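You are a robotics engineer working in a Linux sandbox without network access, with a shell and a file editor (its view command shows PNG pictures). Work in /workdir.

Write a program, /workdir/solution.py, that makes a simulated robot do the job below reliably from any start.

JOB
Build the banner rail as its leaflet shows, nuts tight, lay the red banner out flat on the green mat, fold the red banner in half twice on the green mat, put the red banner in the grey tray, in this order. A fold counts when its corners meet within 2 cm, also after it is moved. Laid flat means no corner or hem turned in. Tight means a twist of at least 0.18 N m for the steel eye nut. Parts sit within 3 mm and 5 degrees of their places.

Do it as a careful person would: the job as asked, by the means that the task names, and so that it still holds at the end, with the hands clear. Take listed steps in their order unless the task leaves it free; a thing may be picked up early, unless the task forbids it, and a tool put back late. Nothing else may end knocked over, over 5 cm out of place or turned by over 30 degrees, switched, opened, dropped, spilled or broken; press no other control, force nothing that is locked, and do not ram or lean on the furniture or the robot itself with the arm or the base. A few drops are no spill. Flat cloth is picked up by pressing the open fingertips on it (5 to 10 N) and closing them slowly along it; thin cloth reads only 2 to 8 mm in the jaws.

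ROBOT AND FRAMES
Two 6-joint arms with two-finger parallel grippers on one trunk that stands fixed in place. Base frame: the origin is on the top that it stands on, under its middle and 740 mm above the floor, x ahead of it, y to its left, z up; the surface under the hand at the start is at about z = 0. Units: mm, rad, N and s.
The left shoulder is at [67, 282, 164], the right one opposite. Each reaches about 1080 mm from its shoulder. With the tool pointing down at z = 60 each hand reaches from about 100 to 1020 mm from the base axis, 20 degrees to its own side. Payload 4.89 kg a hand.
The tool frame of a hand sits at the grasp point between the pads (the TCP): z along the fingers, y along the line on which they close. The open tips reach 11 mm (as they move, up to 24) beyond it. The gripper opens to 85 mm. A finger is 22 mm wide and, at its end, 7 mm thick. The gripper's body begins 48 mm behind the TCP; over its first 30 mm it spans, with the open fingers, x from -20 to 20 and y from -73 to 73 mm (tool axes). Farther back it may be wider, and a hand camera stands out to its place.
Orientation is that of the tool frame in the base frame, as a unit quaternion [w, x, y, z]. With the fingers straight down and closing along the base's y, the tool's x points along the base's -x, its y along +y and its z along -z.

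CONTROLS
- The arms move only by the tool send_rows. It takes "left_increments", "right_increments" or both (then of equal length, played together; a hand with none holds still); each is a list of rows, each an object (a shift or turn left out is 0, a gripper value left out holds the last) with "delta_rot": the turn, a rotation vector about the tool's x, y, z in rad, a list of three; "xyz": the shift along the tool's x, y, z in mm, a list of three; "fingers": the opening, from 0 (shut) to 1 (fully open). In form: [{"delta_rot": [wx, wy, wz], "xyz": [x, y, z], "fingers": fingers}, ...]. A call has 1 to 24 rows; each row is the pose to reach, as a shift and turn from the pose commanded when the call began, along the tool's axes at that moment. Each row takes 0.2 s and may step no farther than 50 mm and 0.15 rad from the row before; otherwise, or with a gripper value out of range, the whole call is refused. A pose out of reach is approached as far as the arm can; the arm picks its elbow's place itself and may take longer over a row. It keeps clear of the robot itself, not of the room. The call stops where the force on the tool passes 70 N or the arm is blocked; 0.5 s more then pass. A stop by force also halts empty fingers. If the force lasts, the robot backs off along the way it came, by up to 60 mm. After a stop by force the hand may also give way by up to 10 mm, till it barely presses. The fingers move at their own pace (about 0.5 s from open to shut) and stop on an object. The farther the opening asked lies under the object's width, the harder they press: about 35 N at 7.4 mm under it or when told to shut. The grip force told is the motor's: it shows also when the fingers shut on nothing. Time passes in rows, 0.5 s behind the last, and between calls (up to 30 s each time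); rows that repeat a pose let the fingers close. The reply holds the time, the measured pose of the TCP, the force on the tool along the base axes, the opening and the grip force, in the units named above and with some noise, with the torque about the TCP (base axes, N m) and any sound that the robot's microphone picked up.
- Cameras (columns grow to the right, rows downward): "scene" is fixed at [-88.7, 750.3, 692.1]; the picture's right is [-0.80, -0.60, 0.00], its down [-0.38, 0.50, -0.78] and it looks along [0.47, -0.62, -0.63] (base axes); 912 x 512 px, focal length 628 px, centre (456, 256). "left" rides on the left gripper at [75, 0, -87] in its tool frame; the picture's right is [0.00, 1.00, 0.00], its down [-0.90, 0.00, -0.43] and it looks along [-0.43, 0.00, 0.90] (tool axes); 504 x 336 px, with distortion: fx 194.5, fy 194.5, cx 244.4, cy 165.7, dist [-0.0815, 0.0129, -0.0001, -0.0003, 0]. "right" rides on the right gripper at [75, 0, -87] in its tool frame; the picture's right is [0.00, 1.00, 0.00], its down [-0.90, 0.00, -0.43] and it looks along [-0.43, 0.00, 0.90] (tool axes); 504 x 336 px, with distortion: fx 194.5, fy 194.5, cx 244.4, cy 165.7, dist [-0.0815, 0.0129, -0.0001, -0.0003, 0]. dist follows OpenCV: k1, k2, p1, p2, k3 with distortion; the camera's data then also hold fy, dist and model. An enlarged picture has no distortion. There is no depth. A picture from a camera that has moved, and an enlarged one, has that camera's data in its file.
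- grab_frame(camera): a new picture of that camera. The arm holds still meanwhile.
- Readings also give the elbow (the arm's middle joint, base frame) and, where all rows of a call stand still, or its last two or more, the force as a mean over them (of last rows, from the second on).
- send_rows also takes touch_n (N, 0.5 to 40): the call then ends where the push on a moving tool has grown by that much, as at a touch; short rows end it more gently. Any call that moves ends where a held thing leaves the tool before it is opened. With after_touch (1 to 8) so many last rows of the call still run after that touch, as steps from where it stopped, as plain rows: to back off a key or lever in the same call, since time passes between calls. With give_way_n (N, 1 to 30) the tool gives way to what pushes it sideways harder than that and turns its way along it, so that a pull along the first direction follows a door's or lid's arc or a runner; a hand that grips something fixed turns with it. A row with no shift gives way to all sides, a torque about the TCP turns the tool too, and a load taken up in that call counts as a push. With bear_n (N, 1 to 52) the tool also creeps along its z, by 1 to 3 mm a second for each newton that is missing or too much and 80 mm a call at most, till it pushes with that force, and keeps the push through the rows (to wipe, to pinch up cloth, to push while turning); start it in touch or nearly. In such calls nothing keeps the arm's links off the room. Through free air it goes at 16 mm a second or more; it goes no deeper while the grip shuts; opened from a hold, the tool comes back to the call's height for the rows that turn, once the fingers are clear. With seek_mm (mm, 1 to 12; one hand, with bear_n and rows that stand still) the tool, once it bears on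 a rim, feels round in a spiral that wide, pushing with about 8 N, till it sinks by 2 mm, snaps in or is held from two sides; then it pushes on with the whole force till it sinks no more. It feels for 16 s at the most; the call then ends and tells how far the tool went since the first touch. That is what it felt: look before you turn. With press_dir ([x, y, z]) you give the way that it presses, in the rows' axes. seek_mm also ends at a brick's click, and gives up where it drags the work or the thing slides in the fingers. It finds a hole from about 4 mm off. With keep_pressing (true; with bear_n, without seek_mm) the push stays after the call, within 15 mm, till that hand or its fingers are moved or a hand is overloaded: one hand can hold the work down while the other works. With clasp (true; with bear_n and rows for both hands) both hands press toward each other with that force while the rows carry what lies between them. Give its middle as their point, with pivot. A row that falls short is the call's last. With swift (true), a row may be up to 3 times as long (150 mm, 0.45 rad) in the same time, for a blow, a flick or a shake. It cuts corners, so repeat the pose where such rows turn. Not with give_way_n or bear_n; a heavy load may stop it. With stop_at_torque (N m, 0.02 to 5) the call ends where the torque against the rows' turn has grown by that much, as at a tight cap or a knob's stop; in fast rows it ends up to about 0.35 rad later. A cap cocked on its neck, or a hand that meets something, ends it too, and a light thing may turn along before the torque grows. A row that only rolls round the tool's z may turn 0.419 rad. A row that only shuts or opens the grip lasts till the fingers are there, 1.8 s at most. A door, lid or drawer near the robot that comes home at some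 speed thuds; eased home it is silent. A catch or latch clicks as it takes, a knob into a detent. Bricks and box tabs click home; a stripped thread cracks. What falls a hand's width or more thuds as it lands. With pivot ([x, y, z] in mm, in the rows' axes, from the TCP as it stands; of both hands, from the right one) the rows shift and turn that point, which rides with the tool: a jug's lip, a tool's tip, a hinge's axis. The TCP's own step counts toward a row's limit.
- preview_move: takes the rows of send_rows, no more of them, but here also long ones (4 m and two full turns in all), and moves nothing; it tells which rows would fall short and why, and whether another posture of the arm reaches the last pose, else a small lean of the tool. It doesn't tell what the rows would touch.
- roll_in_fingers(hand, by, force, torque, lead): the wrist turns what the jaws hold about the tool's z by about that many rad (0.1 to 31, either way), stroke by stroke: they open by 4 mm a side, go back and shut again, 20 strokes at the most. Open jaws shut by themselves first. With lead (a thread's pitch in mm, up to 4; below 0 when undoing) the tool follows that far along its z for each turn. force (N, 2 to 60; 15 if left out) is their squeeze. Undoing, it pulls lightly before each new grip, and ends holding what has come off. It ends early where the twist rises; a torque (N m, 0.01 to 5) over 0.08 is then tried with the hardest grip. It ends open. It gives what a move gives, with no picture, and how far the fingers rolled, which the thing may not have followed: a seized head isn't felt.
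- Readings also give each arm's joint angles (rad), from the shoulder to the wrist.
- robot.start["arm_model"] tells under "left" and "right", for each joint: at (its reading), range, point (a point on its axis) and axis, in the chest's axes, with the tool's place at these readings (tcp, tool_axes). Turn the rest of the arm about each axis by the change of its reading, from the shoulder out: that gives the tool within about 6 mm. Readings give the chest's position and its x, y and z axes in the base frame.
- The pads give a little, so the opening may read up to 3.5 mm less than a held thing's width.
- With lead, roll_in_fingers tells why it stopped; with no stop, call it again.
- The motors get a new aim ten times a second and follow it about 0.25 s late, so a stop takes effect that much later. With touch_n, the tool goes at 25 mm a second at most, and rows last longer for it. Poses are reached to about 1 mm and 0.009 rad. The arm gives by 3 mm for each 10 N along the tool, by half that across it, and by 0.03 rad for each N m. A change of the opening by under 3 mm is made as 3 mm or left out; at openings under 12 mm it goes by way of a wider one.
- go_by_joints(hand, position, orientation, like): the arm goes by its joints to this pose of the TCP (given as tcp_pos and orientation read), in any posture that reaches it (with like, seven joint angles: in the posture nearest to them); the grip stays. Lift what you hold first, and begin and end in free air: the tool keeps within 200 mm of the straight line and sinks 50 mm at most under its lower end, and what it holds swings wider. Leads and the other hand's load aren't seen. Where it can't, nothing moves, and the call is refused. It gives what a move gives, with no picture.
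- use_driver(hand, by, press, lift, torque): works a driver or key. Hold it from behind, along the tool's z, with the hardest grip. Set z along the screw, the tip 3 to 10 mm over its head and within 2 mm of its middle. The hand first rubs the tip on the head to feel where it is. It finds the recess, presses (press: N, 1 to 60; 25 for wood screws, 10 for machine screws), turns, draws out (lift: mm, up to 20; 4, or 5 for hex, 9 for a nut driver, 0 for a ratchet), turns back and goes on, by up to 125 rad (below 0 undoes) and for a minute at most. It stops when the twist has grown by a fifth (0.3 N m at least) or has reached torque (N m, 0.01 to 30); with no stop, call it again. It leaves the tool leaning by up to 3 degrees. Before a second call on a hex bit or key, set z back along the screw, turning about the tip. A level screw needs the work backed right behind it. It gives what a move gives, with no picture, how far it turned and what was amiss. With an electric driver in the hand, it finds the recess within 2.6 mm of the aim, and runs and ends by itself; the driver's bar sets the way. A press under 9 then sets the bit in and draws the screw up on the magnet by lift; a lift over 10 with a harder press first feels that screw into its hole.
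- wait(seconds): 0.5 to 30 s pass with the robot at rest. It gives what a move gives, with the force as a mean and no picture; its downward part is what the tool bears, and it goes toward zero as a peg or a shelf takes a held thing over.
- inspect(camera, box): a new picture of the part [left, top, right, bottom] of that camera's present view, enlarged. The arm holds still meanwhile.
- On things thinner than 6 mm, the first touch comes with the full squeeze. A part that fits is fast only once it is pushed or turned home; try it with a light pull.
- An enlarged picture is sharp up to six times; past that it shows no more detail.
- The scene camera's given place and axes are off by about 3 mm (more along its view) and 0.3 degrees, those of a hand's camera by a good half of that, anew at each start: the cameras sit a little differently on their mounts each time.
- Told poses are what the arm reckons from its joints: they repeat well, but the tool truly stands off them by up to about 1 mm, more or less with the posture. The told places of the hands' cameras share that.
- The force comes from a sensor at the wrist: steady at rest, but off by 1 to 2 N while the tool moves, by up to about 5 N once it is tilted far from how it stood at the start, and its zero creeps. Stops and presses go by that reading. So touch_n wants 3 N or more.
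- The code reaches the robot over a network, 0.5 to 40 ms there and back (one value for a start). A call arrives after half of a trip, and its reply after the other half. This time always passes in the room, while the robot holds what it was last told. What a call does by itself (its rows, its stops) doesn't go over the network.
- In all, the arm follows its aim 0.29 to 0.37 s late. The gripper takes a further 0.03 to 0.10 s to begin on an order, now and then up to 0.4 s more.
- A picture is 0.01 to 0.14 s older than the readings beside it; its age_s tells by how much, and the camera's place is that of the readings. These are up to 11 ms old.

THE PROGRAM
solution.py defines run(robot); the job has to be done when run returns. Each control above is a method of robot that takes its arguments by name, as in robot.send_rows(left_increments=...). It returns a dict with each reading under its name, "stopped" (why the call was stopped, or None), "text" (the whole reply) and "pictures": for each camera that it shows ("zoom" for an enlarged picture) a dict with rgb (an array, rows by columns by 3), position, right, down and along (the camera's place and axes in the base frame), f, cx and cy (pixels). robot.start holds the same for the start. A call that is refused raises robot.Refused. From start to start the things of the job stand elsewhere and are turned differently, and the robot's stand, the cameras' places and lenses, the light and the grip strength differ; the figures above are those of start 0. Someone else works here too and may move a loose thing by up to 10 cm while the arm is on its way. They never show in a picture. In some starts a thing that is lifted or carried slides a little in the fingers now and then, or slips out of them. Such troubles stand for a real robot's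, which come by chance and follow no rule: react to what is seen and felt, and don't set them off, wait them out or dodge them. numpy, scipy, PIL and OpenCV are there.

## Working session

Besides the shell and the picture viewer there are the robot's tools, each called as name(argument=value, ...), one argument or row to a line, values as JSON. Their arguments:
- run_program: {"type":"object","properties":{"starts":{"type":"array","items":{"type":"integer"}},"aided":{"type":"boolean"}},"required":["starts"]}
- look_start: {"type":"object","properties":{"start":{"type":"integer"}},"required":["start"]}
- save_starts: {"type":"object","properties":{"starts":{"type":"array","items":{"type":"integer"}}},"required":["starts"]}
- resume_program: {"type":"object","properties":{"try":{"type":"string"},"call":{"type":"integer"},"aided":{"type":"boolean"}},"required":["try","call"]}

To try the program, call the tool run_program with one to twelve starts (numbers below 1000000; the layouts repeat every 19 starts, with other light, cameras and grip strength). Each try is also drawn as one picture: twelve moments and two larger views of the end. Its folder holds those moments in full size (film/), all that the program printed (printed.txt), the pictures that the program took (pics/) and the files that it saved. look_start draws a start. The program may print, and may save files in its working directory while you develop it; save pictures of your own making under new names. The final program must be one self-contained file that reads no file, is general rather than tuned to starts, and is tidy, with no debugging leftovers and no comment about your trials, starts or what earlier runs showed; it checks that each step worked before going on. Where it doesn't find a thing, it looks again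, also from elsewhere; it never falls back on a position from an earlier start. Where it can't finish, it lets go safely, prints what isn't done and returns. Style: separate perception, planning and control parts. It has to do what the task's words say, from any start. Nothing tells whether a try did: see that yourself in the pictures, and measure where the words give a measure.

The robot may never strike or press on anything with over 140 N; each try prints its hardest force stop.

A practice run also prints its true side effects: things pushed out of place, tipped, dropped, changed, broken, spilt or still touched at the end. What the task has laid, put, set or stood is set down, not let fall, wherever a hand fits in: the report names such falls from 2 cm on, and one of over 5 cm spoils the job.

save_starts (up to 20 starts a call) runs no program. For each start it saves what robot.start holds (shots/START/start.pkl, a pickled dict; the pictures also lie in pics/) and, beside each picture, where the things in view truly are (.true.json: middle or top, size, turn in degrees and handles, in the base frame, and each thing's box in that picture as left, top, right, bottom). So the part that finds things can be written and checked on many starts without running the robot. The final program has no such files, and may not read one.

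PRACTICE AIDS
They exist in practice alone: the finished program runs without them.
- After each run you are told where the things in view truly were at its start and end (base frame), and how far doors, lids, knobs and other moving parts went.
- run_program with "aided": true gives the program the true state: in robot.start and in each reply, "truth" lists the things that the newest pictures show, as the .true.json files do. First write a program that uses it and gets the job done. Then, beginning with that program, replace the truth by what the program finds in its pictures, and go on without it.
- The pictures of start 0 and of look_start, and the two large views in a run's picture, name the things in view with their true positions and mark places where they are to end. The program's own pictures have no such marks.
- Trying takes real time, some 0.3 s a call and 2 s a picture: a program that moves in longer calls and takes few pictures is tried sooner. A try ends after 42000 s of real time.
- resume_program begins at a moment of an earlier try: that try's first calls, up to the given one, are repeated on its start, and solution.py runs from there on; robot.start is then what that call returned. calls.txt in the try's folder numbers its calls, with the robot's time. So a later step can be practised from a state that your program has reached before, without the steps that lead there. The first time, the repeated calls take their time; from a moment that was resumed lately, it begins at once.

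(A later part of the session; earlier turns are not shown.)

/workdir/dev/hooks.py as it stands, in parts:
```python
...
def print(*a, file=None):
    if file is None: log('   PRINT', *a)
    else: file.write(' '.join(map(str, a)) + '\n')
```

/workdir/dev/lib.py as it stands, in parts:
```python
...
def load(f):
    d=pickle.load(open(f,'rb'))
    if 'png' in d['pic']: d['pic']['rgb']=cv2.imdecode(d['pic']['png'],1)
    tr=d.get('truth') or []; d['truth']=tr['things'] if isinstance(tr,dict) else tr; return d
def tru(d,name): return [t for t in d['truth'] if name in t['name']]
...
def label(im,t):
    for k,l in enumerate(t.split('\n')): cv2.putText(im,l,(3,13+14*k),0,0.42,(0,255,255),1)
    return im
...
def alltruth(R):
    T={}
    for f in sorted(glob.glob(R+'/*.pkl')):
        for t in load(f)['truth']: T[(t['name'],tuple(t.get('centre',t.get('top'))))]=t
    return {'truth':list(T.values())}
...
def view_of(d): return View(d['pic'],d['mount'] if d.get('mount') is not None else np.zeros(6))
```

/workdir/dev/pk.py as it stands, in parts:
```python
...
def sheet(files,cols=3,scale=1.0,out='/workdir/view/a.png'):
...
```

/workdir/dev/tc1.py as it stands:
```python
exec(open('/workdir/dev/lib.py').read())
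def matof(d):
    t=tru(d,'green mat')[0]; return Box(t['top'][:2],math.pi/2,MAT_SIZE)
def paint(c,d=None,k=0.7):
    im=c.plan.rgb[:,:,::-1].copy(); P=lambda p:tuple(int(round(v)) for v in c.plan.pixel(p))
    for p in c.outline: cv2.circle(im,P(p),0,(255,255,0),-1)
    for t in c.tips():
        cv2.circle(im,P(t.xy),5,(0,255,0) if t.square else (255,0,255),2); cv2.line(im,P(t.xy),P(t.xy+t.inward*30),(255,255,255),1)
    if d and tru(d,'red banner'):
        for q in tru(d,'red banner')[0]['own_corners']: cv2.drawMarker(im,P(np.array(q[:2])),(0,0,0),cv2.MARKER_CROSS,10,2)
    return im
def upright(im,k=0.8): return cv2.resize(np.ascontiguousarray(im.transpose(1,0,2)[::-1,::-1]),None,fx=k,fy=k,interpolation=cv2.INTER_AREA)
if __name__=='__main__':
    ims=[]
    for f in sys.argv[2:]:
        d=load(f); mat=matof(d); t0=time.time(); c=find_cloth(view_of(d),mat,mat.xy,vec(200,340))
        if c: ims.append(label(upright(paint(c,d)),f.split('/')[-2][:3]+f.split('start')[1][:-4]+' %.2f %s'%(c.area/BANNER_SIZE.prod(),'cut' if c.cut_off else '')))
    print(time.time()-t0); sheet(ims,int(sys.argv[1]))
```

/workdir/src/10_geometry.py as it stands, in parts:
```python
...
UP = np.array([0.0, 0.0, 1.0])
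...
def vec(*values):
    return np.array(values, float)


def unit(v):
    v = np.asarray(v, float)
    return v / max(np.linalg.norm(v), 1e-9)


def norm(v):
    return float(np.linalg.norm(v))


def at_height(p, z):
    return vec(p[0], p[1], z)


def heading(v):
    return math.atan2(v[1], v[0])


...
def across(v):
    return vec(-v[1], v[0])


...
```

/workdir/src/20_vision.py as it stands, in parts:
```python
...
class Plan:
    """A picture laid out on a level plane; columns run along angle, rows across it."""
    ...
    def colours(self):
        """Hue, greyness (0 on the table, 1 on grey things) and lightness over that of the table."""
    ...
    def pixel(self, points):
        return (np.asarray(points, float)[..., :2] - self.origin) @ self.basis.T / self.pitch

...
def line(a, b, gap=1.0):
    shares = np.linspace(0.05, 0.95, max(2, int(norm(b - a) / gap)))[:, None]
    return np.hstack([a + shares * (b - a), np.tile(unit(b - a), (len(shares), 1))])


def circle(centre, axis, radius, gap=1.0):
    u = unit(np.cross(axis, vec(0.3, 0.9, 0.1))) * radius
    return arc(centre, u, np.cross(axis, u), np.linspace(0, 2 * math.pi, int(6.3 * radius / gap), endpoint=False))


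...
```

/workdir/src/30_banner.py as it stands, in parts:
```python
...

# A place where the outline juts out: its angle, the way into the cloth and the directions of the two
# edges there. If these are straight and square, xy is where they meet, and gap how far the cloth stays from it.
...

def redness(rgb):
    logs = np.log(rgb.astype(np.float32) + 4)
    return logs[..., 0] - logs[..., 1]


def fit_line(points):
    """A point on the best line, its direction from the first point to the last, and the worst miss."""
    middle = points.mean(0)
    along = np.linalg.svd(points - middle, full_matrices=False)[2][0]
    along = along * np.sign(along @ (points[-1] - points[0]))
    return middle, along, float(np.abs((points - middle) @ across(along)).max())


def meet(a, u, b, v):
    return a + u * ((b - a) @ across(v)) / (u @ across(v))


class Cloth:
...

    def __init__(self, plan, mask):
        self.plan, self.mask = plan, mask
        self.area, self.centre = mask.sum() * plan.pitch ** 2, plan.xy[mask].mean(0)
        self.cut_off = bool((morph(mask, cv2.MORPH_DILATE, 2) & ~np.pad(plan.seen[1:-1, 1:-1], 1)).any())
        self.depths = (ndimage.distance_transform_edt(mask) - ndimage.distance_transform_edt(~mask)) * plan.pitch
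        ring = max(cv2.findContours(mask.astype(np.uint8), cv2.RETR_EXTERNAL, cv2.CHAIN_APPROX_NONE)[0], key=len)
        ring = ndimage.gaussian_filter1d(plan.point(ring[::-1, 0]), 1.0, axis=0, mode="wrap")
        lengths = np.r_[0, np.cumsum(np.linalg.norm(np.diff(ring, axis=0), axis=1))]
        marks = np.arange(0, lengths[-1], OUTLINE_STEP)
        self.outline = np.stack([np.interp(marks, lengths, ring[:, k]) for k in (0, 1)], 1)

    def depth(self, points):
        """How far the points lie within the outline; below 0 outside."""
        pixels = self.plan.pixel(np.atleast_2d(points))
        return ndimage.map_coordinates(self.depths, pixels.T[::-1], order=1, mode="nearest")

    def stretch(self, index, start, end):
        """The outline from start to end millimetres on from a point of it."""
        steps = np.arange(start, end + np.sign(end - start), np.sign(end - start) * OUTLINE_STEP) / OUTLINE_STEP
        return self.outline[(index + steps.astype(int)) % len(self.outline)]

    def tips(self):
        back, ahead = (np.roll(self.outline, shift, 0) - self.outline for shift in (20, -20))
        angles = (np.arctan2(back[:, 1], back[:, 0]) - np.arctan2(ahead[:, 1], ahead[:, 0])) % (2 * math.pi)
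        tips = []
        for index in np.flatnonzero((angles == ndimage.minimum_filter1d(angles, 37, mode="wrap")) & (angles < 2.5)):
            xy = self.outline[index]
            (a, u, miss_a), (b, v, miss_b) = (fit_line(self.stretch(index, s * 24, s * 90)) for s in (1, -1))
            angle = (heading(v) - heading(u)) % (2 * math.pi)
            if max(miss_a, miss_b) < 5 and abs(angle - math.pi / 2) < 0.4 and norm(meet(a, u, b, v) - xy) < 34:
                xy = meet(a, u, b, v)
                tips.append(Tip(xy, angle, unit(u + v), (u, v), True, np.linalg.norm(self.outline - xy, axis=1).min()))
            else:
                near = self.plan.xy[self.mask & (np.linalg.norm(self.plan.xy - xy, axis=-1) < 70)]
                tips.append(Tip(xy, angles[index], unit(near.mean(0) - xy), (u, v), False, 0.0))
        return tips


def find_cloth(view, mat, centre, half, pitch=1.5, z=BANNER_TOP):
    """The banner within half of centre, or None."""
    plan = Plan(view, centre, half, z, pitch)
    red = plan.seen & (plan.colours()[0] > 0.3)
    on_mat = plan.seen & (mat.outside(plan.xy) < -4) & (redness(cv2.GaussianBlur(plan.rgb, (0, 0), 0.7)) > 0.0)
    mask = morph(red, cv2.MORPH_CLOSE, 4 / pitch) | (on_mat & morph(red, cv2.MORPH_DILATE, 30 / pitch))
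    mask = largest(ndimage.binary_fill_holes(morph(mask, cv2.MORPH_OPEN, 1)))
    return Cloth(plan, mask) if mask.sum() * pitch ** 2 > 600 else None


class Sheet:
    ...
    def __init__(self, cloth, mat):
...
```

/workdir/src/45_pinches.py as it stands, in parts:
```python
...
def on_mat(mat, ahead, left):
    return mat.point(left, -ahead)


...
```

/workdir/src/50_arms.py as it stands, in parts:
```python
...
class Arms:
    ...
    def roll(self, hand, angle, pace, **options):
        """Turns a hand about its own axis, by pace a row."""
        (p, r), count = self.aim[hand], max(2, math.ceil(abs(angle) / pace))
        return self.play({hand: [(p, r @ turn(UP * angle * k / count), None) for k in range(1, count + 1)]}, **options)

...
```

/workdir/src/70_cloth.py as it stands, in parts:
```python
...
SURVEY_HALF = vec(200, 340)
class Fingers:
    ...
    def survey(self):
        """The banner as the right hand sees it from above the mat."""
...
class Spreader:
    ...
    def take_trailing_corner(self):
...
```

View /workdir/view/a.png

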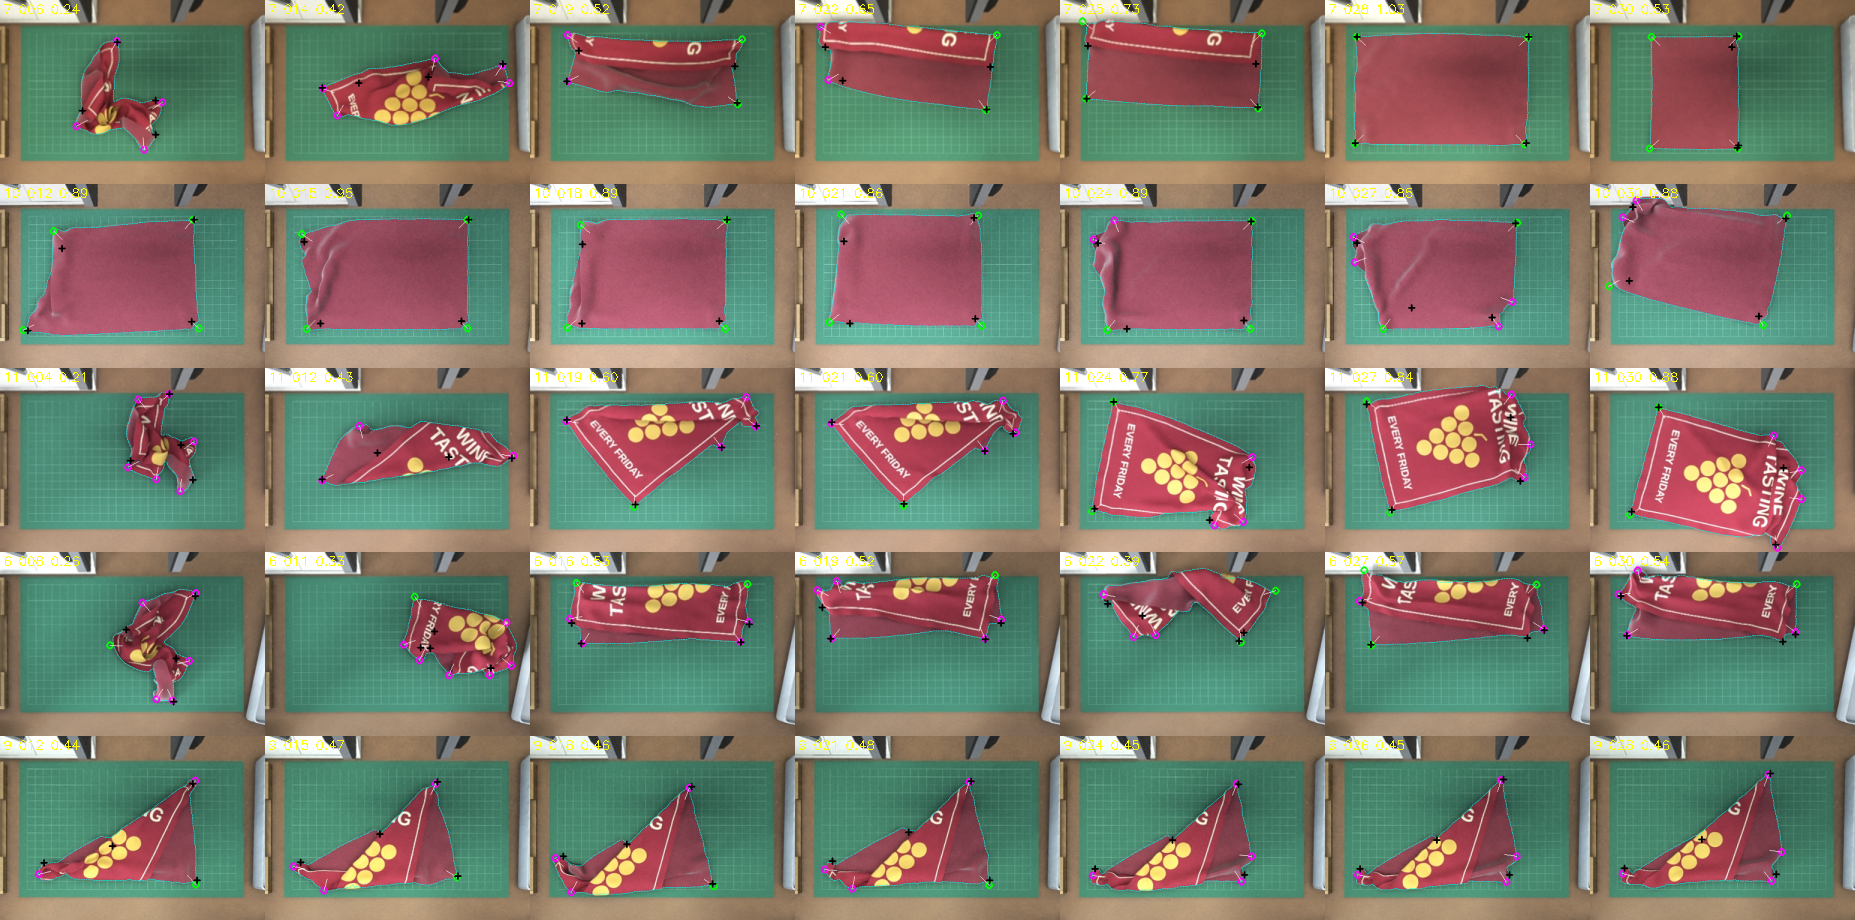

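```bash
cd /workdir; sed -n '/^101 /,/^127 /p' runs/022_start7/log.txt | cut -c1-210; grep -h -B3 "C taut" runs/022_start{0,5,7,11}/log.txt | grep -v "^--" | grep -E "tauten|taut" | sed 's/T-*0\.[0-9]* j-*[0-9.]*//g' | cut -c1-150 | head -50
```

```text
101 140.6 survey<spread  l(399.6,339.2,279.9) F(0.1,-0.6,-0.8) T0.00 j-0.16 w45.6 r(350.1,-101.0,369.9) F(0.6,-0.7,-0.2) T-0.02 j0.52 w45.6 
102   pic 025_survey
   C survey (356,164,4) (487,161,5) (442,-259,7) (334,-264,13) open 0.7 top 19.0
   = STEP survey area 0.73
   = sheet sides (443.4,204.1,426.8,185.2) gaps (13.2,4.2,2.6,1.6) dents (5.3,10.0,6.9,3.3)
   = pinch [l (360.5,122.8) in-96 yaw-0.10] [r (341.9,-222.8) in88 yaw-0.04]
103 143.1 pinch<pinch  l(359.8,123.7,103.2) F(0.0,-0.5,-0.1) T0.01 j0.36 w45.6 r(342.2,-222.8,104.0) F(0.5,-0.9,-0.9) T-0.02 j0.25 w45.6 
104   pic 026_expect_unmoved
105 144.4 pinch<pinch  l(360.6,123.3,31.6) F(0.2,-0.6,-0.3) T0.02 j0.36 w45.6 r(342.0,-222.9,32.0) F(0.7,-1.0,-0.4) T-0.03 j0.25 w45.6 
106 146.6 press_and_stroke<pinch bear_n=7 l(359.0,100.4,28.9) F(-1.7,2.6,11.4) T0.01 j0.42 w7.2 r(343.5,-199.9,29.0) F(0.8,-2.0,7.9) T-0.03 j0.33 w2.9 
107 147.8 pinch<pinch  l(358.8,100.8,55.4) F(0.1,-0.5,-0.8) T-0.02 j0.41 w2.4 r(342.9,-199.5,53.6) F(0.8,-0.9,-1.2) T-0.05 j0.32 w2.9 
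   C pinched True (350,112,17) (482,160,4) (426,-247,9) (335,-205,11) open 0.63 top 47.0
108 150.8 lay<by_hem  l(523.0,82.5,321.8) F(0.1,-0.3,-0.6) T-0.03 j0.40 w2.4 r(524.5,-203.5,320.3) F(0.7,-0.5,-0.8) T-0.04 j0.17 w2.9 
109 152.0 tauten<lay  l(523.2,94.6,322.0) F(-0.1,-0.4,-1.0) T-0.02 j0.38 w2.4 r(524.1,-215.4,320.3) F(0.5,-0.5,-0.9) T-0.03 j0.15 w2.9 
110 153.4 tauten<lay  l(522.8,106.1,321.2) F(-0.2,-1.8,-1.1) T-0.01 j0.36 w2.4 r(524.4,-226.7,321.1) F(0.3,0.7,-0.8) T-0.03 j0.13 w2.9 
   C taut 334 (513,117,283) (566,133,69) (568,-278,74) (516,-230,278) open 0.22 top 313.0
111   pic 027_lay
112 156.7 lay<by_hem  l(250.9,107.5,34.7) F(0.2,-2.1,-0.4) T-0.01 j0.64 w2.4 r(255.1,-226.2,35.4) F(0.4,1.2,-0.2) T-0.04 j0.24 w2.9 
   C laid (241,123,4) (510,150,15) (510,-279,4) (243,-242,4) open 0.95 top 27.0
113 158.9 press_and_stroke<unpinch bear_n=5 l(251.0,130.0,26.5) F(-0.3,-0.8,0.2) T-0.01 j0.59 w46.8 r(253.6,-249.3,26.8) F(0.3,-0.9,1.0) T-0.01 j0.15 w46.0 
114 160.1 unpinch<lay  l(250.6,130.6,86.6) F(-0.4,-0.4,-1.0) T0.01 j0.59 w46.4 r(253.2,-249.1,86.8) F(0.3,-1.0,-0.7) T-0.03 j0.15 w46.0 
   = HEM
115 162.6 survey<spread  l(399.7,339.7,279.9) F(0.0,-0.2,-0.7) T0.02 j-0.16 w46.4 r(350.0,-100.8,369.8) F(-0.1,-1.0,-0.6) T-0.02 j0.52 w46.0 
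116   pic 028_survey
   C survey (245,155,4) (510,150,15) (510,-279,4) (244,-273,4) open 0.98 top 15.0
   = STEP survey area 1.03
   = sheet sides (430.4,275.5,431.5,276.1) gaps (5.3,4.7,5.4,8.0) dents (9.8,6.4,3.4,5.3)
   = FLAT
   = pinch [l (502.1,-63.9) in-91 yaw-0.02] [r (254.3,-58.3) in89 yaw-0.02]
117 164.8 pinch<drape  l(511.5,-64.4,102.6) F(0.0,-0.1,-0.5) T0.01 j0.57 w50.4 r(243.6,-58.2,103.2) F(0.9,-0.6,-0.5) T0.00 j0.83 w49.9 
118   pic 029_expect_unmoved
119 166.1 pinch<drape  l(504.8,-63.8,30.3) F(0.0,-0.5,-0.3) T0.01 j0.57 w50.4 r(250.6,-58.7,31.0) F(1.0,-0.6,-1.2) T-0.01 j0.82 w49.9 
120 173.9 press_and_stroke<pinch bear_n=7 l(504.9,-64.3,29.9) F(-0.7,-0.6,7.2) T0.00 j0.57 w5.5 r(251.3,-58.6,29.9) F(-0.3,-1.5,7.4) T-0.04 j0.81 w2.4 
121 175.1 pinch<drape  l(504.5,-63.9,53.7) F(-0.5,-0.2,-1.1) T0.01 j0.57 w2.4 r(251.2,-59.1,55.5) F(1.0,-0.3,-1.3) T-0.04 j0.81 w2.4 
   C pinched True (246,136,4) (513,126,15) (513,-256,4) (242,-251,4) open 0.89 top 47.0
122 176.7 drape<first_fold  l(504.3,-64.2,161.2) F(-0.4,-0.3,-1.1) T0.01 j0.57 w2.4 r(251.1,-59.7,162.9) F(0.6,-0.2,-1.9) T-0.04 j0.81 w2.4 
123 181.1 drape<first_fold  l(495.9,73.6,31.1) F(0.2,-0.3,0.3) T0.02 j0.12 w2.4 r(243.3,73.3,31.2) F(3.3,-1.8,-1.7) T-0.27 j1.17 w2.4 
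124 182.6 drape<first_fold  l(501.4,107.3,80.5) F(0.0,-0.2,-0.2) T0.05 j0.04 w18.4 r(237.6,106.6,81.1) F(2.6,-1.8,-1.5) T-0.20 j1.20 w18.4 
125 184.6 survey<go  l(399.3,339.5,279.5) F(0.5,-0.4,-1.0) T0.01 j-0.16 w46.4 r(309.4,-289.8,254.1) F(-0.2,-1.1,-0.7) T-0.01 j-0.02 w46.4 
126 186.0 survey<go  l(398.8,339.8,279.2) F(0.3,-0.7,-1.0) T0.02 j-0.16 w46.4 r(350.0,-99.5,369.6) F(0.6,-0.8,-0.9) T-0.03 j0.52 w46.4 
127   pic 030_survey
46 63.5 tauten<lay  l(218.6,87.5,293.5) F(0.8,-0.4,-0.3)  w1.2 r(223.4,-280.6,292.9) F(-0.1,-0.2,0.9)  w2.4 
47 64.9 tauten<lay  l(218.6,99.3,293.3) F(0.8,-0.9,-0.6)  w1.2 r(224.7,-292.6,293.5) F(-0.3,0.0,1.0)  w2.4 
48 66.2 tauten<lay  l(219.0,105.7,294.2) F(0.4,-2.4,-0.5)  w1.2 r(225.6,-298.8,292.6) F(-0.2,1.3,1.1)  w2.4 
   C taut 409 (220,102,240) (224,-27,62) (155,-297,284) (230,-228,209) open 0.24 top 288.0
61 87.5 tauten<lay  l(522.7,70.0,321.6) F(0.5,-0.4,0.2)  w2.4 r(522.5,-187.4,320.8) F(0.1,0.2,-0.3)  w3.2 
62 88.9 tauten<lay  l(522.8,81.3,321.4) F(0.9,-2.5,-0.2)  w2.4 r(523.0,-199.3,320.9) F(0.1,2.4,-0.4)  w4.0 
   C taut 282 (545,70,66) (515,87,281) (478,-175,271) (533,-203,121) open 0.21 top 325.0
75 110.1 tauten<lay  l(211.6,57.8,320.9) F(1.0,-0.3,0.1)  w2.8 r(212.1,-176.1,321.1) F(0.2,0.3,-0.4)  w2.8 
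76 111.4 tauten<lay  l(211.6,67.0,321.7) F(0.7,-11.4,-0.0)  w4.4 r(211.7,-184.2,321.4) F(0.4,11.5,-0.2)  w3.6 
   C taut 259 (223,64,278) (194,107,75) (199,-220,45) (222,-147,225) open 0.18 top 314.0
89 132.7 tauten<lay  l(522.8,73.4,320.7) F(0.5,-2.6,0.1)  w2.4 r(522.6,-190.8,319.5) F(0.2,2.1,-0.3)  w3.2 
   C taut 265 (531,94,61) (517,74,278) (487,-207,276) (566,-177,102) open 0.18 top 321.0
102 154.4 tauten<lay  l(212.4,60.3,321.2) F(0.4,-0.3,-0.5)  w2.4 r(211.5,-177.7,320.5) F(0.2,0.3,-0.2)  w2.0 
103 155.8 tauten<lay  l(212.1,71.7,321.6) F(0.3,-3.6,-0.2)  w2.4 r(212.1,-189.0,321.6) F(0.2,3.1,-0.1)  w2.0 
   C taut 262 (223,76,279) (179,117,84) (166,-182,43) (229,-168,224) open 0.16 top 314.0
116 177.5 tauten<lay  l(212.3,50.9,320.9) F(0.6,-0.5,0.2)  w2.4 r(211.4,-169.2,321.1) F(0.4,0.2,-0.1)  w2.0 
117 178.8 tauten<lay  l(211.8,62.3,321.0) F(0.4,-2.0,0.2)  w2.4 r(211.6,-180.8,321.4) F(0.2,1.4,-0.4)  w2.0 
   C taut 244 (222,64,277) (183,110,77) (168,-201,38) (258,-165,210) open 0.16 top 312.0
45 60.9 tauten<lay  l(225.8,78.6,293.6) F(0.2,-0.2,-0.1)  w1.2 r(229.9,-266.6,293.2) F(0.1,0.9,-0.1)  w2.8 
46 62.2 tauten<lay  l(225.9,90.0,293.4) F(0.1,-0.4,-0.2)  w1.2 r(230.4,-279.1,293.0) F(0.2,0.9,0.1)  w2.8 
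47 63.5 tauten<lay  l(225.8,102.4,294.0) F(0.2,-1.4,-0.2)  w1.6 r(231.3,-289.8,294.0) F(0.4,1.9,0.2)  w2.8 
   C taut 397 (213,121,255) (248,-48,65) (148,-294,282) (242,-238,73) open 0.16 top 287.0
60 84.4 tauten<lay  l(529.6,83.8,321.6) F(0.2,-0.3,-0.1)  w3.6 r(530.5,-195.3,320.8) F(0.4,-0.1,-0.2)  w2.4 
61 85.7 tauten<lay  l(529.8,94.7,321.5) F(0.2,-3.2,-0.2)  w3.6 r(530.3,-206.1,321.5) F(0.5,2.3,-0.1)  w2.4 
   C taut 303 (515,109,287) (528,-84,181) (585,-264,71) (520,-214,262) open 0.22 top 313.0
83 123.2 tauten<lay  l(225.2,91.5,294.1) F(0.0,-0.3,-0.2)  w3.6 r(229.8,-279.7,293.7) F(-0.1,1.9,0.5)  w2.0 
84 124.6 tauten<lay  l(225.6,102.8,293.6) F(0.1,-1.0,-0.2)  w3.6 r(231.0,-291.6,293.3) F(0.1,1.7,0.8)  w2.0 
85 125.9 tauten<lay  l(226.0,109.1,294.5) F(-0.1,-2.1,-0.5)  w4.0 r(230.9,-297.6,293.2) F(0.2,3.7,0.4)  w2.0 
   C taut 411 (241,110,253) (203,21,111) (219,-313,254) (260,-176,65) open 0.25 top 284.0
98 149.1 tauten<lay  l(529.6,81.7,320.9) F(-0.1,0.1,-0.3)  w2.4 r(529.1,-193.1,321.0) F(0.6,-0.1,-0.2)  w2.4 
99 150.4 tauten<lay  l(530.2,86.8,320.9) F(0.0,-0.3,-0.3)  w2.4 r(529.7,-198.9,321.8) F(0.5,-0.1,-0.0)  w2.4 
100 151.7 tauten<lay  l(529.9,93.0,320.5) F(-0.3,-1.7,-0.1)  w2.4 r(530.2,-204.4,320.8) F(0.4,1.7,-0.3)  w2.4 
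   C taut 298 (519,127,80) (523,90,278) (521,-228,253) (576,-234,91) open 0.21 top 316.0
113 172.8 tauten<lay  l(529.9,83.3,319.4) F(0.1,0.1,-0.0)  w2.4 r(529.9,-195.7,321.5) F(0.6,-0.9,-0.3)  w2.4 
114 174.1 tauten<lay  l(529.5,94.5,320.0) F(-0.1,-4.8,-0.3)  w2.4 r(530.0,-206.1,321.4) F(0.5,4.2,0.1)  w2.4 
   C taut 303 (551,139,83) (527,89,279) (541,-213,251) (584,-256,90) open 0.2 top 311.0
127 195.2 tauten<lay  l(530.0,78.4,320.7) F(0.1,-0.1,0.2)  w2.4 r(529.6,-190.2,319.9) F(0.3,-0.1,-0.4)  w2.4 
128 196.6 tauten<lay  l(529.5,86.7,320.5) F(0.0,-10.1,-0.2)  w2.4 r(529.6,-199.1,320.7) F(0.1,9.5,-0.4)  w2.4 
   C taut 293 (549,132,84) (526,81,279) (531,-192,227) (576,-218,72) open 0.2 top 312.0
67 89.5 tauten<lay  l(220.1,78.5,293.8) F(-0.1,-0.7,-0.7)  w6.0 r(223.4,-273.7,293.6) F(0.9,-0.5,-0.5)  w1.9 
68 90.7 tauten<lay  l(219.8,89.8,293.7) F(0.2,-2.2,-0.7)  w6.5 r(224.4,-286.1,293.2) F(1.1,0.4,-0.6)  w1.9 
   C taut 381 (276,123,156) (218,101,245) (210,-285,226) (213,-300,96) open 0.27 top 291.0
81 110.0 tauten<lay  l(212.6,101.5,320.4) F(-0.1,-0.8,-0.8)  w4.3 r(214.6,-219.1,321.5) F(0.9,-0.7,-0.8)  w2.9 
82 111.2 tauten<lay  l(212.6,111.8,320.3) F(-0.5,-7.6,-0.8)  w5.2 r(215.0,-228.7,321.7) F(1.6,6.7,-0.5)  w3.1 
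   C taut 347 (236,158,174) (177,115,301) (154,-258,308) (178,-267,128) open 0.22 top 332.0
95 131.1 tauten<lay  l(212.4,99.8,320.0) F(0.2,-0.7,-0.8)  w3.6 r(214.3,-217.8,320.9) F(0.6,-0.6,-1.1)  w2.4 
96 132.3 tauten<lay  l(212.6,110.5,321.0) F(-0.2,-4.8,-0.8)  w4.3 r(214.8,-227.6,321.0) F(1.1,3.0,-1.0)  w2.4 
   C taut 344 (202,154,144) (185,125,285) (144,-241,281) (168,-252,111) open 0.23 top 316.0
109 152.0 tauten<lay  l(523.2,94.6,322.0) F(-0.1,-0.4,-1.0)  w2.4 r(524.1,-215.4,320.3) F(0.5,-0.5,-0.9)  w2.9 
110 153.4 tauten<lay  l(522.8,106.1,321.2) F(-0.2,-1.8,-1.1)  w2.4 r(524.4,-226.7,321.1) F(0.3,0.7,-0.8)  w2.9 
```

```bash
cd /workdir; cat > dev/an4.py <<'E'
exec(open('/workdir/dev/tc1.py').read().split("if __name__")[0])
for R in sorted(glob.glob('/workdir/runs/%s_start*'%sys.argv[1]),key=lambda r:int(r.split('start')[1])):
    A=alltruth(R); mat=matof(A); last=-9
    for f in sorted(glob.glob(R+'/*take_trailing_corner.pkl')):
        n=int(f.split('/')[-1][:3]); skip=n-last<=2; last=n
        if skip: continue
        d=load(f); c=find_cloth(view_of(d),mat,on_mat(mat,0,110),vec(170,230))
        held=np.array(d['state']['right_tcp_pos'])-24*UP; T=np.array(tru(d,'red banner')[0]['own_corners'])
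        far=c.outline[np.linalg.norm(c.outline-held[:2],axis=1).argmax()]
        print(R.split('start')[1],n,'w %.1f'%d['state']['right_width'],'dist %.0f'%norm(at_height(far,4)-held),'held-corner %.0f'%np.linalg.norm(T-held,axis=1).min(),'tip-corner %.0f'%np.linalg.norm(T[:,:2]-far,axis=1).min(), 'aside %.0f'%(far[0]-held[0]))
E
python dev/an4.py 022
```

```text
0 10 w 2.4 dist 392 held-corner 67 tip-corner 1 aside 27
1 6 w 0.7 dist 372 held-corner 194 tip-corner 46 aside -58
1 23 w 2.3 dist 234 held-corner 71 tip-corner 48 aside 9
2 6 w 2.2 dist 420 held-corner 46 tip-corner 37 aside 23
3 10 w 1.6 dist 371 held-corner 86 tip-corner 92 aside 140
4 11 w 4.1 dist 301 held-corner 64 tip-corner 6 aside 24
5 10 w 2.8 dist 381 held-corner 80 tip-corner 1 aside 55
5 18 w 2.0 dist 435 held-corner 21 tip-corner 1 aside 123
6 10 w 2.4 dist 228 held-corner 90 tip-corner 40 aside 9
6 13 w 1.6 dist 387 held-corner 74 tip-corner 20 aside -85
6 24 w 2.8 dist 382 held-corner 99 tip-corner 23 aside 24
7 8 w 1.9 dist 436 held-corner 78 tip-corner 2 aside 35
7 16 w 1.9 dist 411 held-corner 52 tip-corner 25 aside 9
8 13 w 2.3 dist 334 held-corner 62 tip-corner 5 aside 47
8 19 w 3.2 dist 437 held-corner 24 tip-corner 5 aside -52
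8 26 w 2.0 dist 450 held-corner 56 tip-corner 38 aside 128
9 6 w 2.0 dist 418 held-corner 23 tip-corner 3 aside -27
9 30 w 2.5 dist 319 held-corner 71 tip-corner 111 aside -87
10 6 w 3.6 dist 446 held-corner 45 tip-corner 4 aside -17
11 6 w 4.0 dist 439 held-corner 28 tip-corner 2 aside -46
11 14 w 4.0 dist 411 held-corner 29 tip-corner 2 aside -85
```

```bash
cd /workdir; python - <<'E'
import re
s=open('src/30_banner.py').read()
a=s.index('# A place where the outline juts out'); b=s.index('def redness')
s=s[:a]+'''BORDER_INSET = 17.0

# An edge that leaves a tip: its direction, its normal into the cloth, how far it runs straight,
# and whether the border printed on the banner's front runs beside it.
Leg = namedtuple("Leg", "along normal length bordered")
# A place where the outline juts out. If it has two straight legs, xy is where they meet and gap how far
# the cloth stays from there. The first leg lies clockwise of the second; front tells which face is up.
Tip = namedtuple("Tip", "xy angle inward legs gap front")


'''+s[b:]
a=s.index('    def tips(self):'); b=s.index('def find_cloth')
s=s[:a]+'''    def sample(self, image, points):
        return ndimage.map_coordinates(image, np.moveaxis(self.plan.pixel(points), -1, 0)[::-1], order=1, mode="nearest")

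    def straight_run(self, index, way):
        """A point on the straight edge that leaves a point of the outline, its direction and its length."""
        for start, end, slack in ((8, 80, 2.6), (26, 90, 2.2), (8, 80, 4.0), (8, 54, 2.2), (6, 34, 2.0)):
            point, along, miss = fit_line(self.stretch(index, way * start, way * end))
            if miss < slack:
                return point, along, end
        return point, along, 0

    def leg(self, xy, along, normal, length):
        steps = np.arange(26, np.clip(length, 34, 64), 3.0)[:, None, None]
        insets = (BORDER_INSET + np.arange(-5, 6, 1.0))[None, :, None]
        paleness = -self.sample(self.redness, xy + along * steps + normal * insets)
        beside = -self.sample(self.redness, xy + along * steps[:, 0] + normal * 7)
        return Leg(along, normal, length, bool(np.mean(paleness.max(1) - beside > 0.3) > 0.7))

    def tip_at(self, index):
        xy = self.outline[index]
        (a, u, length_u), (b, v, length_v) = (self.straight_run(index, way) for way in (1, -1))
        angle, gap = (heading(v) - heading(u)) % (2 * math.pi), 0.0
        if min(length_u, length_v) > 0 and 1.0 < angle < 2.2 and norm(meet(a, u, b, v) - xy) < 32:
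            xy = meet(a, u, b, v)
            gap = float(np.linalg.norm(self.outline - xy, axis=1).min())
        near = self.mask & (np.linalg.norm(self.plan.xy - xy, axis=-1) < 60)
        legs = (self.leg(xy, u, across(u), length_u), self.leg(xy, v, -across(v), length_v))
        front = np.percentile(self.redness[near & (self.depths > 2)], 65) > self.front_redness
        return Tip(xy, angle, unit(self.plan.xy[near].mean(0) - xy), legs, gap, bool(front))

    def tips(self):
        back, ahead = (np.roll(self.outline, shift, 0) - self.outline for shift in (13, -13))
        angles = (np.arctan2(back[:, 1], back[:, 0]) - np.arctan2(ahead[:, 1], ahead[:, 0])) % (2 * math.pi)
        sharpest = (angles == ndimage.minimum_filter1d(angles, 33, mode="wrap")) & (angles < 2.5)
        return [self.tip_at(index) for index in np.flatnonzero(sharpest)]


def cornerness(tip):
    """How surely a tip is one of the banner's own corners, lying open: above 2 it can be trusted."""
    shorter, longer = sorted(leg.length for leg in tip.legs)
    borders = sum(leg.bordered for leg in tip.legs)
    score = 1.0 + min(shorter, 60) / 40 - (longer < 54) - tip.gap / 25 - max(0.0, abs(tip.angle - math.pi / 2) - 0.12) / 0.2
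    return max(score, -1.0) + ((-2.0, -1.0, 2.0)[borders] if tip.front or borders else 0.0)


'''+s[b:]
s=s.replace('''    def __init__(self, plan, mask):
        self.plan, self.mask = plan, mask
''','''    def __init__(self, plan, mask):
        self.plan, self.mask, self.redness = plan, mask, redness(plan.rgb)
        green = plan.seen & (plan.colours()[0] < -0.4)
        self.front_redness = (np.median(self.redness[green]) if green.sum() > 100 else -0.4) + 1.41
''')
s=s.replace('''        pixels = self.plan.pixel(np.atleast_2d(points))
        return ndimage.map_coordinates(self.depths, pixels.T[::-1], order=1, mode="nearest")
''','''        return self.sample(self.depths, np.atleast_2d(points))
''')
open('src/30_banner.py','w').write(s)
s=open('dev/tc1.py').read()
s=s.replace("cv2.circle(im,P(t.xy),5,(0,255,0) if t.square else (255,0,255),2); cv2.line(im,P(t.xy),P(t.xy+t.inward*30),(255,255,255),1)",
"k=cornerness(t); cv2.circle(im,P(t.xy),5,(0,255,0) if k>2 else (0,255,255) if k>1 else (255,0,255),2)")
open('dev/tc1.py','w').write(s)
E
cat > dev/an5.py <<'E'
exec(open('/workdir/dev/tc1.py').read().split("if __name__")[0])
rows=[]; ims=[]
for R in sorted(glob.glob('/workdir/runs/%s_start*'%sys.argv[1]),key=lambda r:int(r.split('start')[1])):
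    A=alltruth(R); mat=matof(A)
    for f in sorted(glob.glob(R+'/*survey.pkl')):
        d=load(f)
        if d['pic']['f']<200: continue
        c=find_cloth(view_of(d),mat,mat.xy,SURVEY_HALF); T=np.array(tru(d,'red banner')[0]['own_corners'])
        for t in c.tips():
            e=np.linalg.norm(T[:,:2]-t.xy,axis=1).min(); k=cornerness(t); rows.append((k,e,t.front,t.gap))
            if (k>2 and e>16+1.5*t.gap) or (e<7 and k<1 and len(sys.argv)>2):
                p=Plan(view_of(d),t.xy+t.inward*25,70,4.5,0.8); im=p.rgb[:,:,::-1].copy(); P=lambda q:tuple(int(round(v)) for v in p.pixel(q))
                for l in t.legs: cv2.line(im,P(t.xy),P(t.xy+l.along*l.length),(0,255,0) if l.bordered else (255,255,0),1)
                for q in T: cv2.drawMarker(im,P(q[:2]),(0,0,0),cv2.MARKER_CROSS,10,2)
                ims.append(label(upright(im,1),'%s %s k%.1f f%d a%.0f'%(R.split('start')[1],f.split('/')[-1][:3],k,t.front,math.degrees(t.angle))))
r=np.array(rows,float)
for lo,hi in ((3.5,9),(2,3.5),(1,2),(0,1),(-1.01,0),(-9,-1.01)):
    m=(r[:,0]>lo)&(r[:,0]<=hi); print(lo,hi,m.sum(),'true<12: %.2f  <30: %.2f'%((r[m,1]<12).mean(),(r[m,1]<30).mean()))
print(len(ims)); sheet(ims[:50],10)
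E
python dev/an5.py 022 1
```

```text
3.5 9 49 true<12: 0.96  <30: 1.00
2 3.5 79 true<12: 0.71  <30: 0.80
1 2 53 true<12: 0.38  <30: 0.53
0 1 78 true<12: 0.26  <30: 0.44
-1.01 0 118 true<12: 0.19  <30: 0.34
-9 -1.01 181 true<12: 0.23  <30: 0.34
69
```

View /workdir/view/a.png

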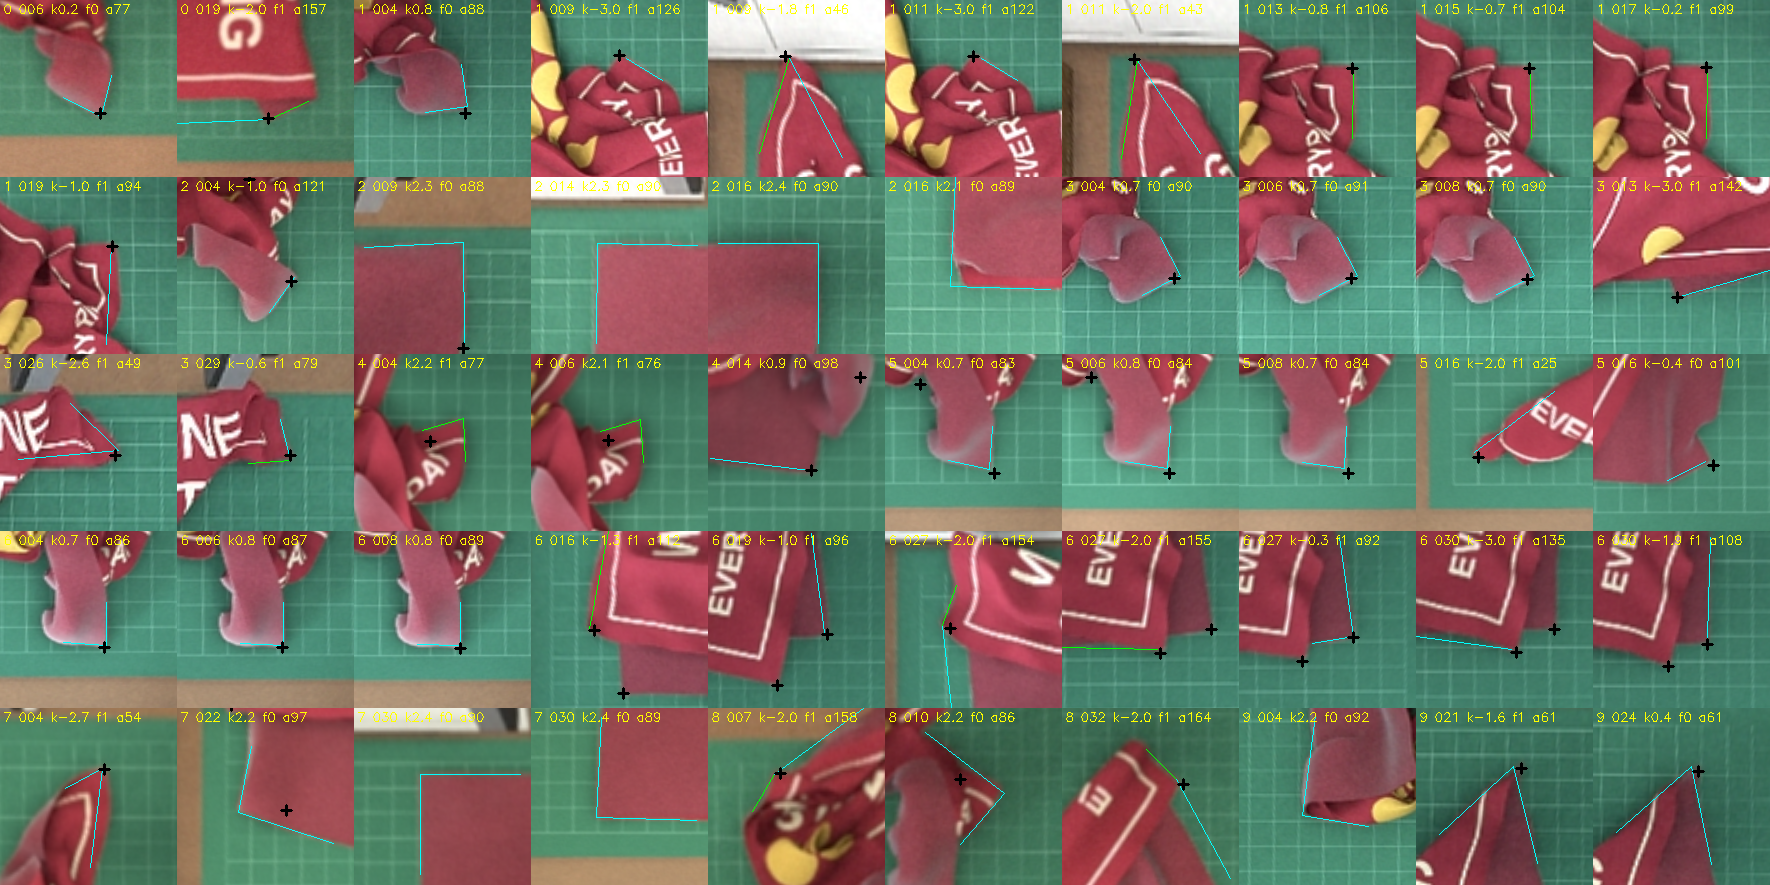

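```bash
cd /workdir; for s in 0 1 5 7 9; do grep -B1 "STOP" runs/022_start$s/log.txt | cut -c1-230 | sed "s/^/$s: /"; done; sed -n 1,60p src/40_grasps.py
```

```text
0: 49   pic 012_lay
0: 50 69.4 lay<by_diagonal  l(488.6,106.7,33.5) F(0.6,-0.6,0.1) T0.03 j0.38 w0.0 r(489.4,-304.5,34.9) F(-0.6,0.0,1.5) T0.04 j-0.04 w2.4 STOP the held thing left the tool; the commanded p
1:    C pinched True (213,-115,4) (350,-10,4) (470,173,34) (330,97,4) open 0.39 top 52.0
1: 54 76.8 by_diagonal<spread  r(355.1,97.5,451.1) F(-0.2,0.1,0.4) T0.00 j0.38 w0.0 STOP the held thing left the tool; the commanded p
1: --
1: 100 141.4 press_and_stroke<pinch bear_n=7 r(295.5,-15.6,30.3) F(-0.9,-0.3,0.8) T0.01 j1.96 w0.0 
1: 101 142.4 pinch<pinch  r(295.6,-15.7,55.9) F(-0.2,0.2,0.2) T0.00 j1.96 w0.0 STOP the held thing left the tool; the commanded p
5: 21 23.5 press_and_stroke<pinch bear_n=7 r(460.4,-148.1,30.5) F(0.9,-2.3,7.7) T0.04 j0.20 w0.0 
5: 22 24.8 pinch<pinch  r(459.6,-148.3,55.5) F(0.3,-0.4,-0.5) T0.00 j0.20 w0.0 STOP the held thing left the tool; the commanded p
5: --
5: 48   pic 012_lay
5: 49 66.8 lay<by_diagonal  l(496.1,102.7,33.6) F(0.0,-0.1,0.2) T0.02 j0.38 w0.0 r(495.9,-295.7,34.5) F(0.0,-0.1,1.8) T0.06 j-0.02 w2.8 STOP the held thing left the tool; the commanded p
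7: 36 44.7 pinch<take_trailing_corner  l(363.8,24.1,33.8) F(0.0,-0.3,-0.2) T0.03 j0.11 w46.0 
7: 37 47.0 press_and_stroke<pinch bear_n=7 l(355.0,5.6,30.0) F(-0.6,-1.0,1.7) T0.03 j0.15 w0.0 STOP the held thing left the tool; the commanded p
9: 27   pic 008_lay
9: 28 38.9 lay<by_diagonal  l(488.9,120.0,33.3) F(-0.2,0.1,0.6) T0.00 j0.35 w0.0 r(487.4,-319.8,35.6) F(-0.1,-0.4,3.0) T0.00 j-0.07 w2.0 STOP the held thing left the tool; the commanded p
9: --
9: 106 156.3 press_and_stroke<pinch bear_n=7 r(417.2,-186.4,29.2) F(1.1,-0.5,6.3) T-0.03 j-0.96 w0.3 
9: 107 157.3 pinch<pinch  r(417.0,-186.3,52.0) F(0.4,0.2,-0.5) T-0.03 j-0.96 w0.0 STOP the held thing left the tool; the commanded p
9: --
9: 117 170.0 press_and_stroke<pinch bear_n=7 r(418.0,-183.7,28.9) F(1.1,-0.5,6.3) T-0.02 j-0.95 w0.0 
9: 118 171.0 pinch<pinch  r(417.2,-183.8,51.8) F(0.8,0.0,0.0) T-0.03 j-0.95 w0.0 STOP the held thing left the tool; the commanded p

# ======================================================================================
# Planning: routes, and grasps for the rigid parts
# ======================================================================================

HAND_CORNERS = np.array([(x, s * y, z) for s in (-1, 1) for x, y, z in (
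    (20, 73, -48), (-20, 73, -48), (100, 25, -70), (45, 45, -110), (-45, 45, -110))], float)

# A way to hold a part: where along it and how high, the hand's turn to it, the width there, the
# opening with which the fingers come down, and how far their tips stay above the floor.
Hold = namedtuple("Hold", "offset height turn width opening tips")
HOLDS = {"strip": [Hold(0, 7, 0, 28, 42, 2)],
         "flat spacer": [Hold(0, 7, 0, 18, 30, 2)],
         "tipped spacer": [Hold(0, 7, 0, 18, 30, 2)],
         "lying nut": [Hold(-16.5, 12, 0, 22, 31, 2), Hold(10, 6, 0, 28.6, 37, 1.2), Hold(1, 4, math.pi / 2, 40, 48, 0.6)],
         "standing nut": [Hold(0, EYE_HEIGHT, 0, 6, 24, 17)]}


def fingertip_corners(opening):
    return np.array([(x, s * (opening / 2 + y), finger_reach(opening))
                     for s in (-1, 1) for x in (-11, 0, 11) for y in (0, 7)], float)


def leaflet_clearance(leaflet, position, axes, opening=50.0):
    """How far the hand stays from the leaflet's slope."""
    if leaflet is None:
        return 100.0
    points = position + np.vstack([HAND_CORNERS, fingertip_corners(opening)]) @ axes.T
    along, side = leaflet.local(points).T
    slope = LEAFLET_SLOPE * np.minimum(LEAFLET_DEPTH / 2 - side, LEAFLET_DEPTH)
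    over = (points[:, 2] - slope) / math.hypot(1, LEAFLET_SLOPE)
    return float(np.maximum(over, np.abs(along) - leaflet.size[0] / 2).min())


def plan_route(hand, start, goal, clearance, leaflet):
    """Poses from start to goal: up and away from the other arm's base, round the own one, and down."""
    ends = []
    for p, r in (start, goal):
        away = p[:2] - ARM_BASE[other(hand)]
        gate = ARM_BASE[other(hand)] + unit(away) * max(norm(away), 230.0)
        ends.append((at_height(gate if p[2] < clearance else p, max(p[2], clearance)), r))
    swing = [ends[0]] + swing_path(hand, *ends)
    lifted = [(p + UP * 1.7 * max(0.0, 25 - leaflet_clearance(leaflet, p, r)), r) for p, r in swing]
    return [start] + lifted + [goal]


def leaned(axes, towards, angle):
    return turn(at_height(across(direction(towards)), 0) * angle) @ axes


def reach_margin(hand, position, axes):
    """How far a pose lies within the ring round the arm's base in which the wrist can be."""
    radius = norm((position - WRIST_TO_TCP * axes[:, 2])[:2] - ARM_BASE[hand])
    return min(radius - 268.0, 903.0 - radius)


class Grasp:
    """A way to take a part: yaw is the hand's heading before it leans by lean toward the heading towards."""

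    def __init__(self, part, hold, hand, yaw, towards=0.0, lean=0.0):
```

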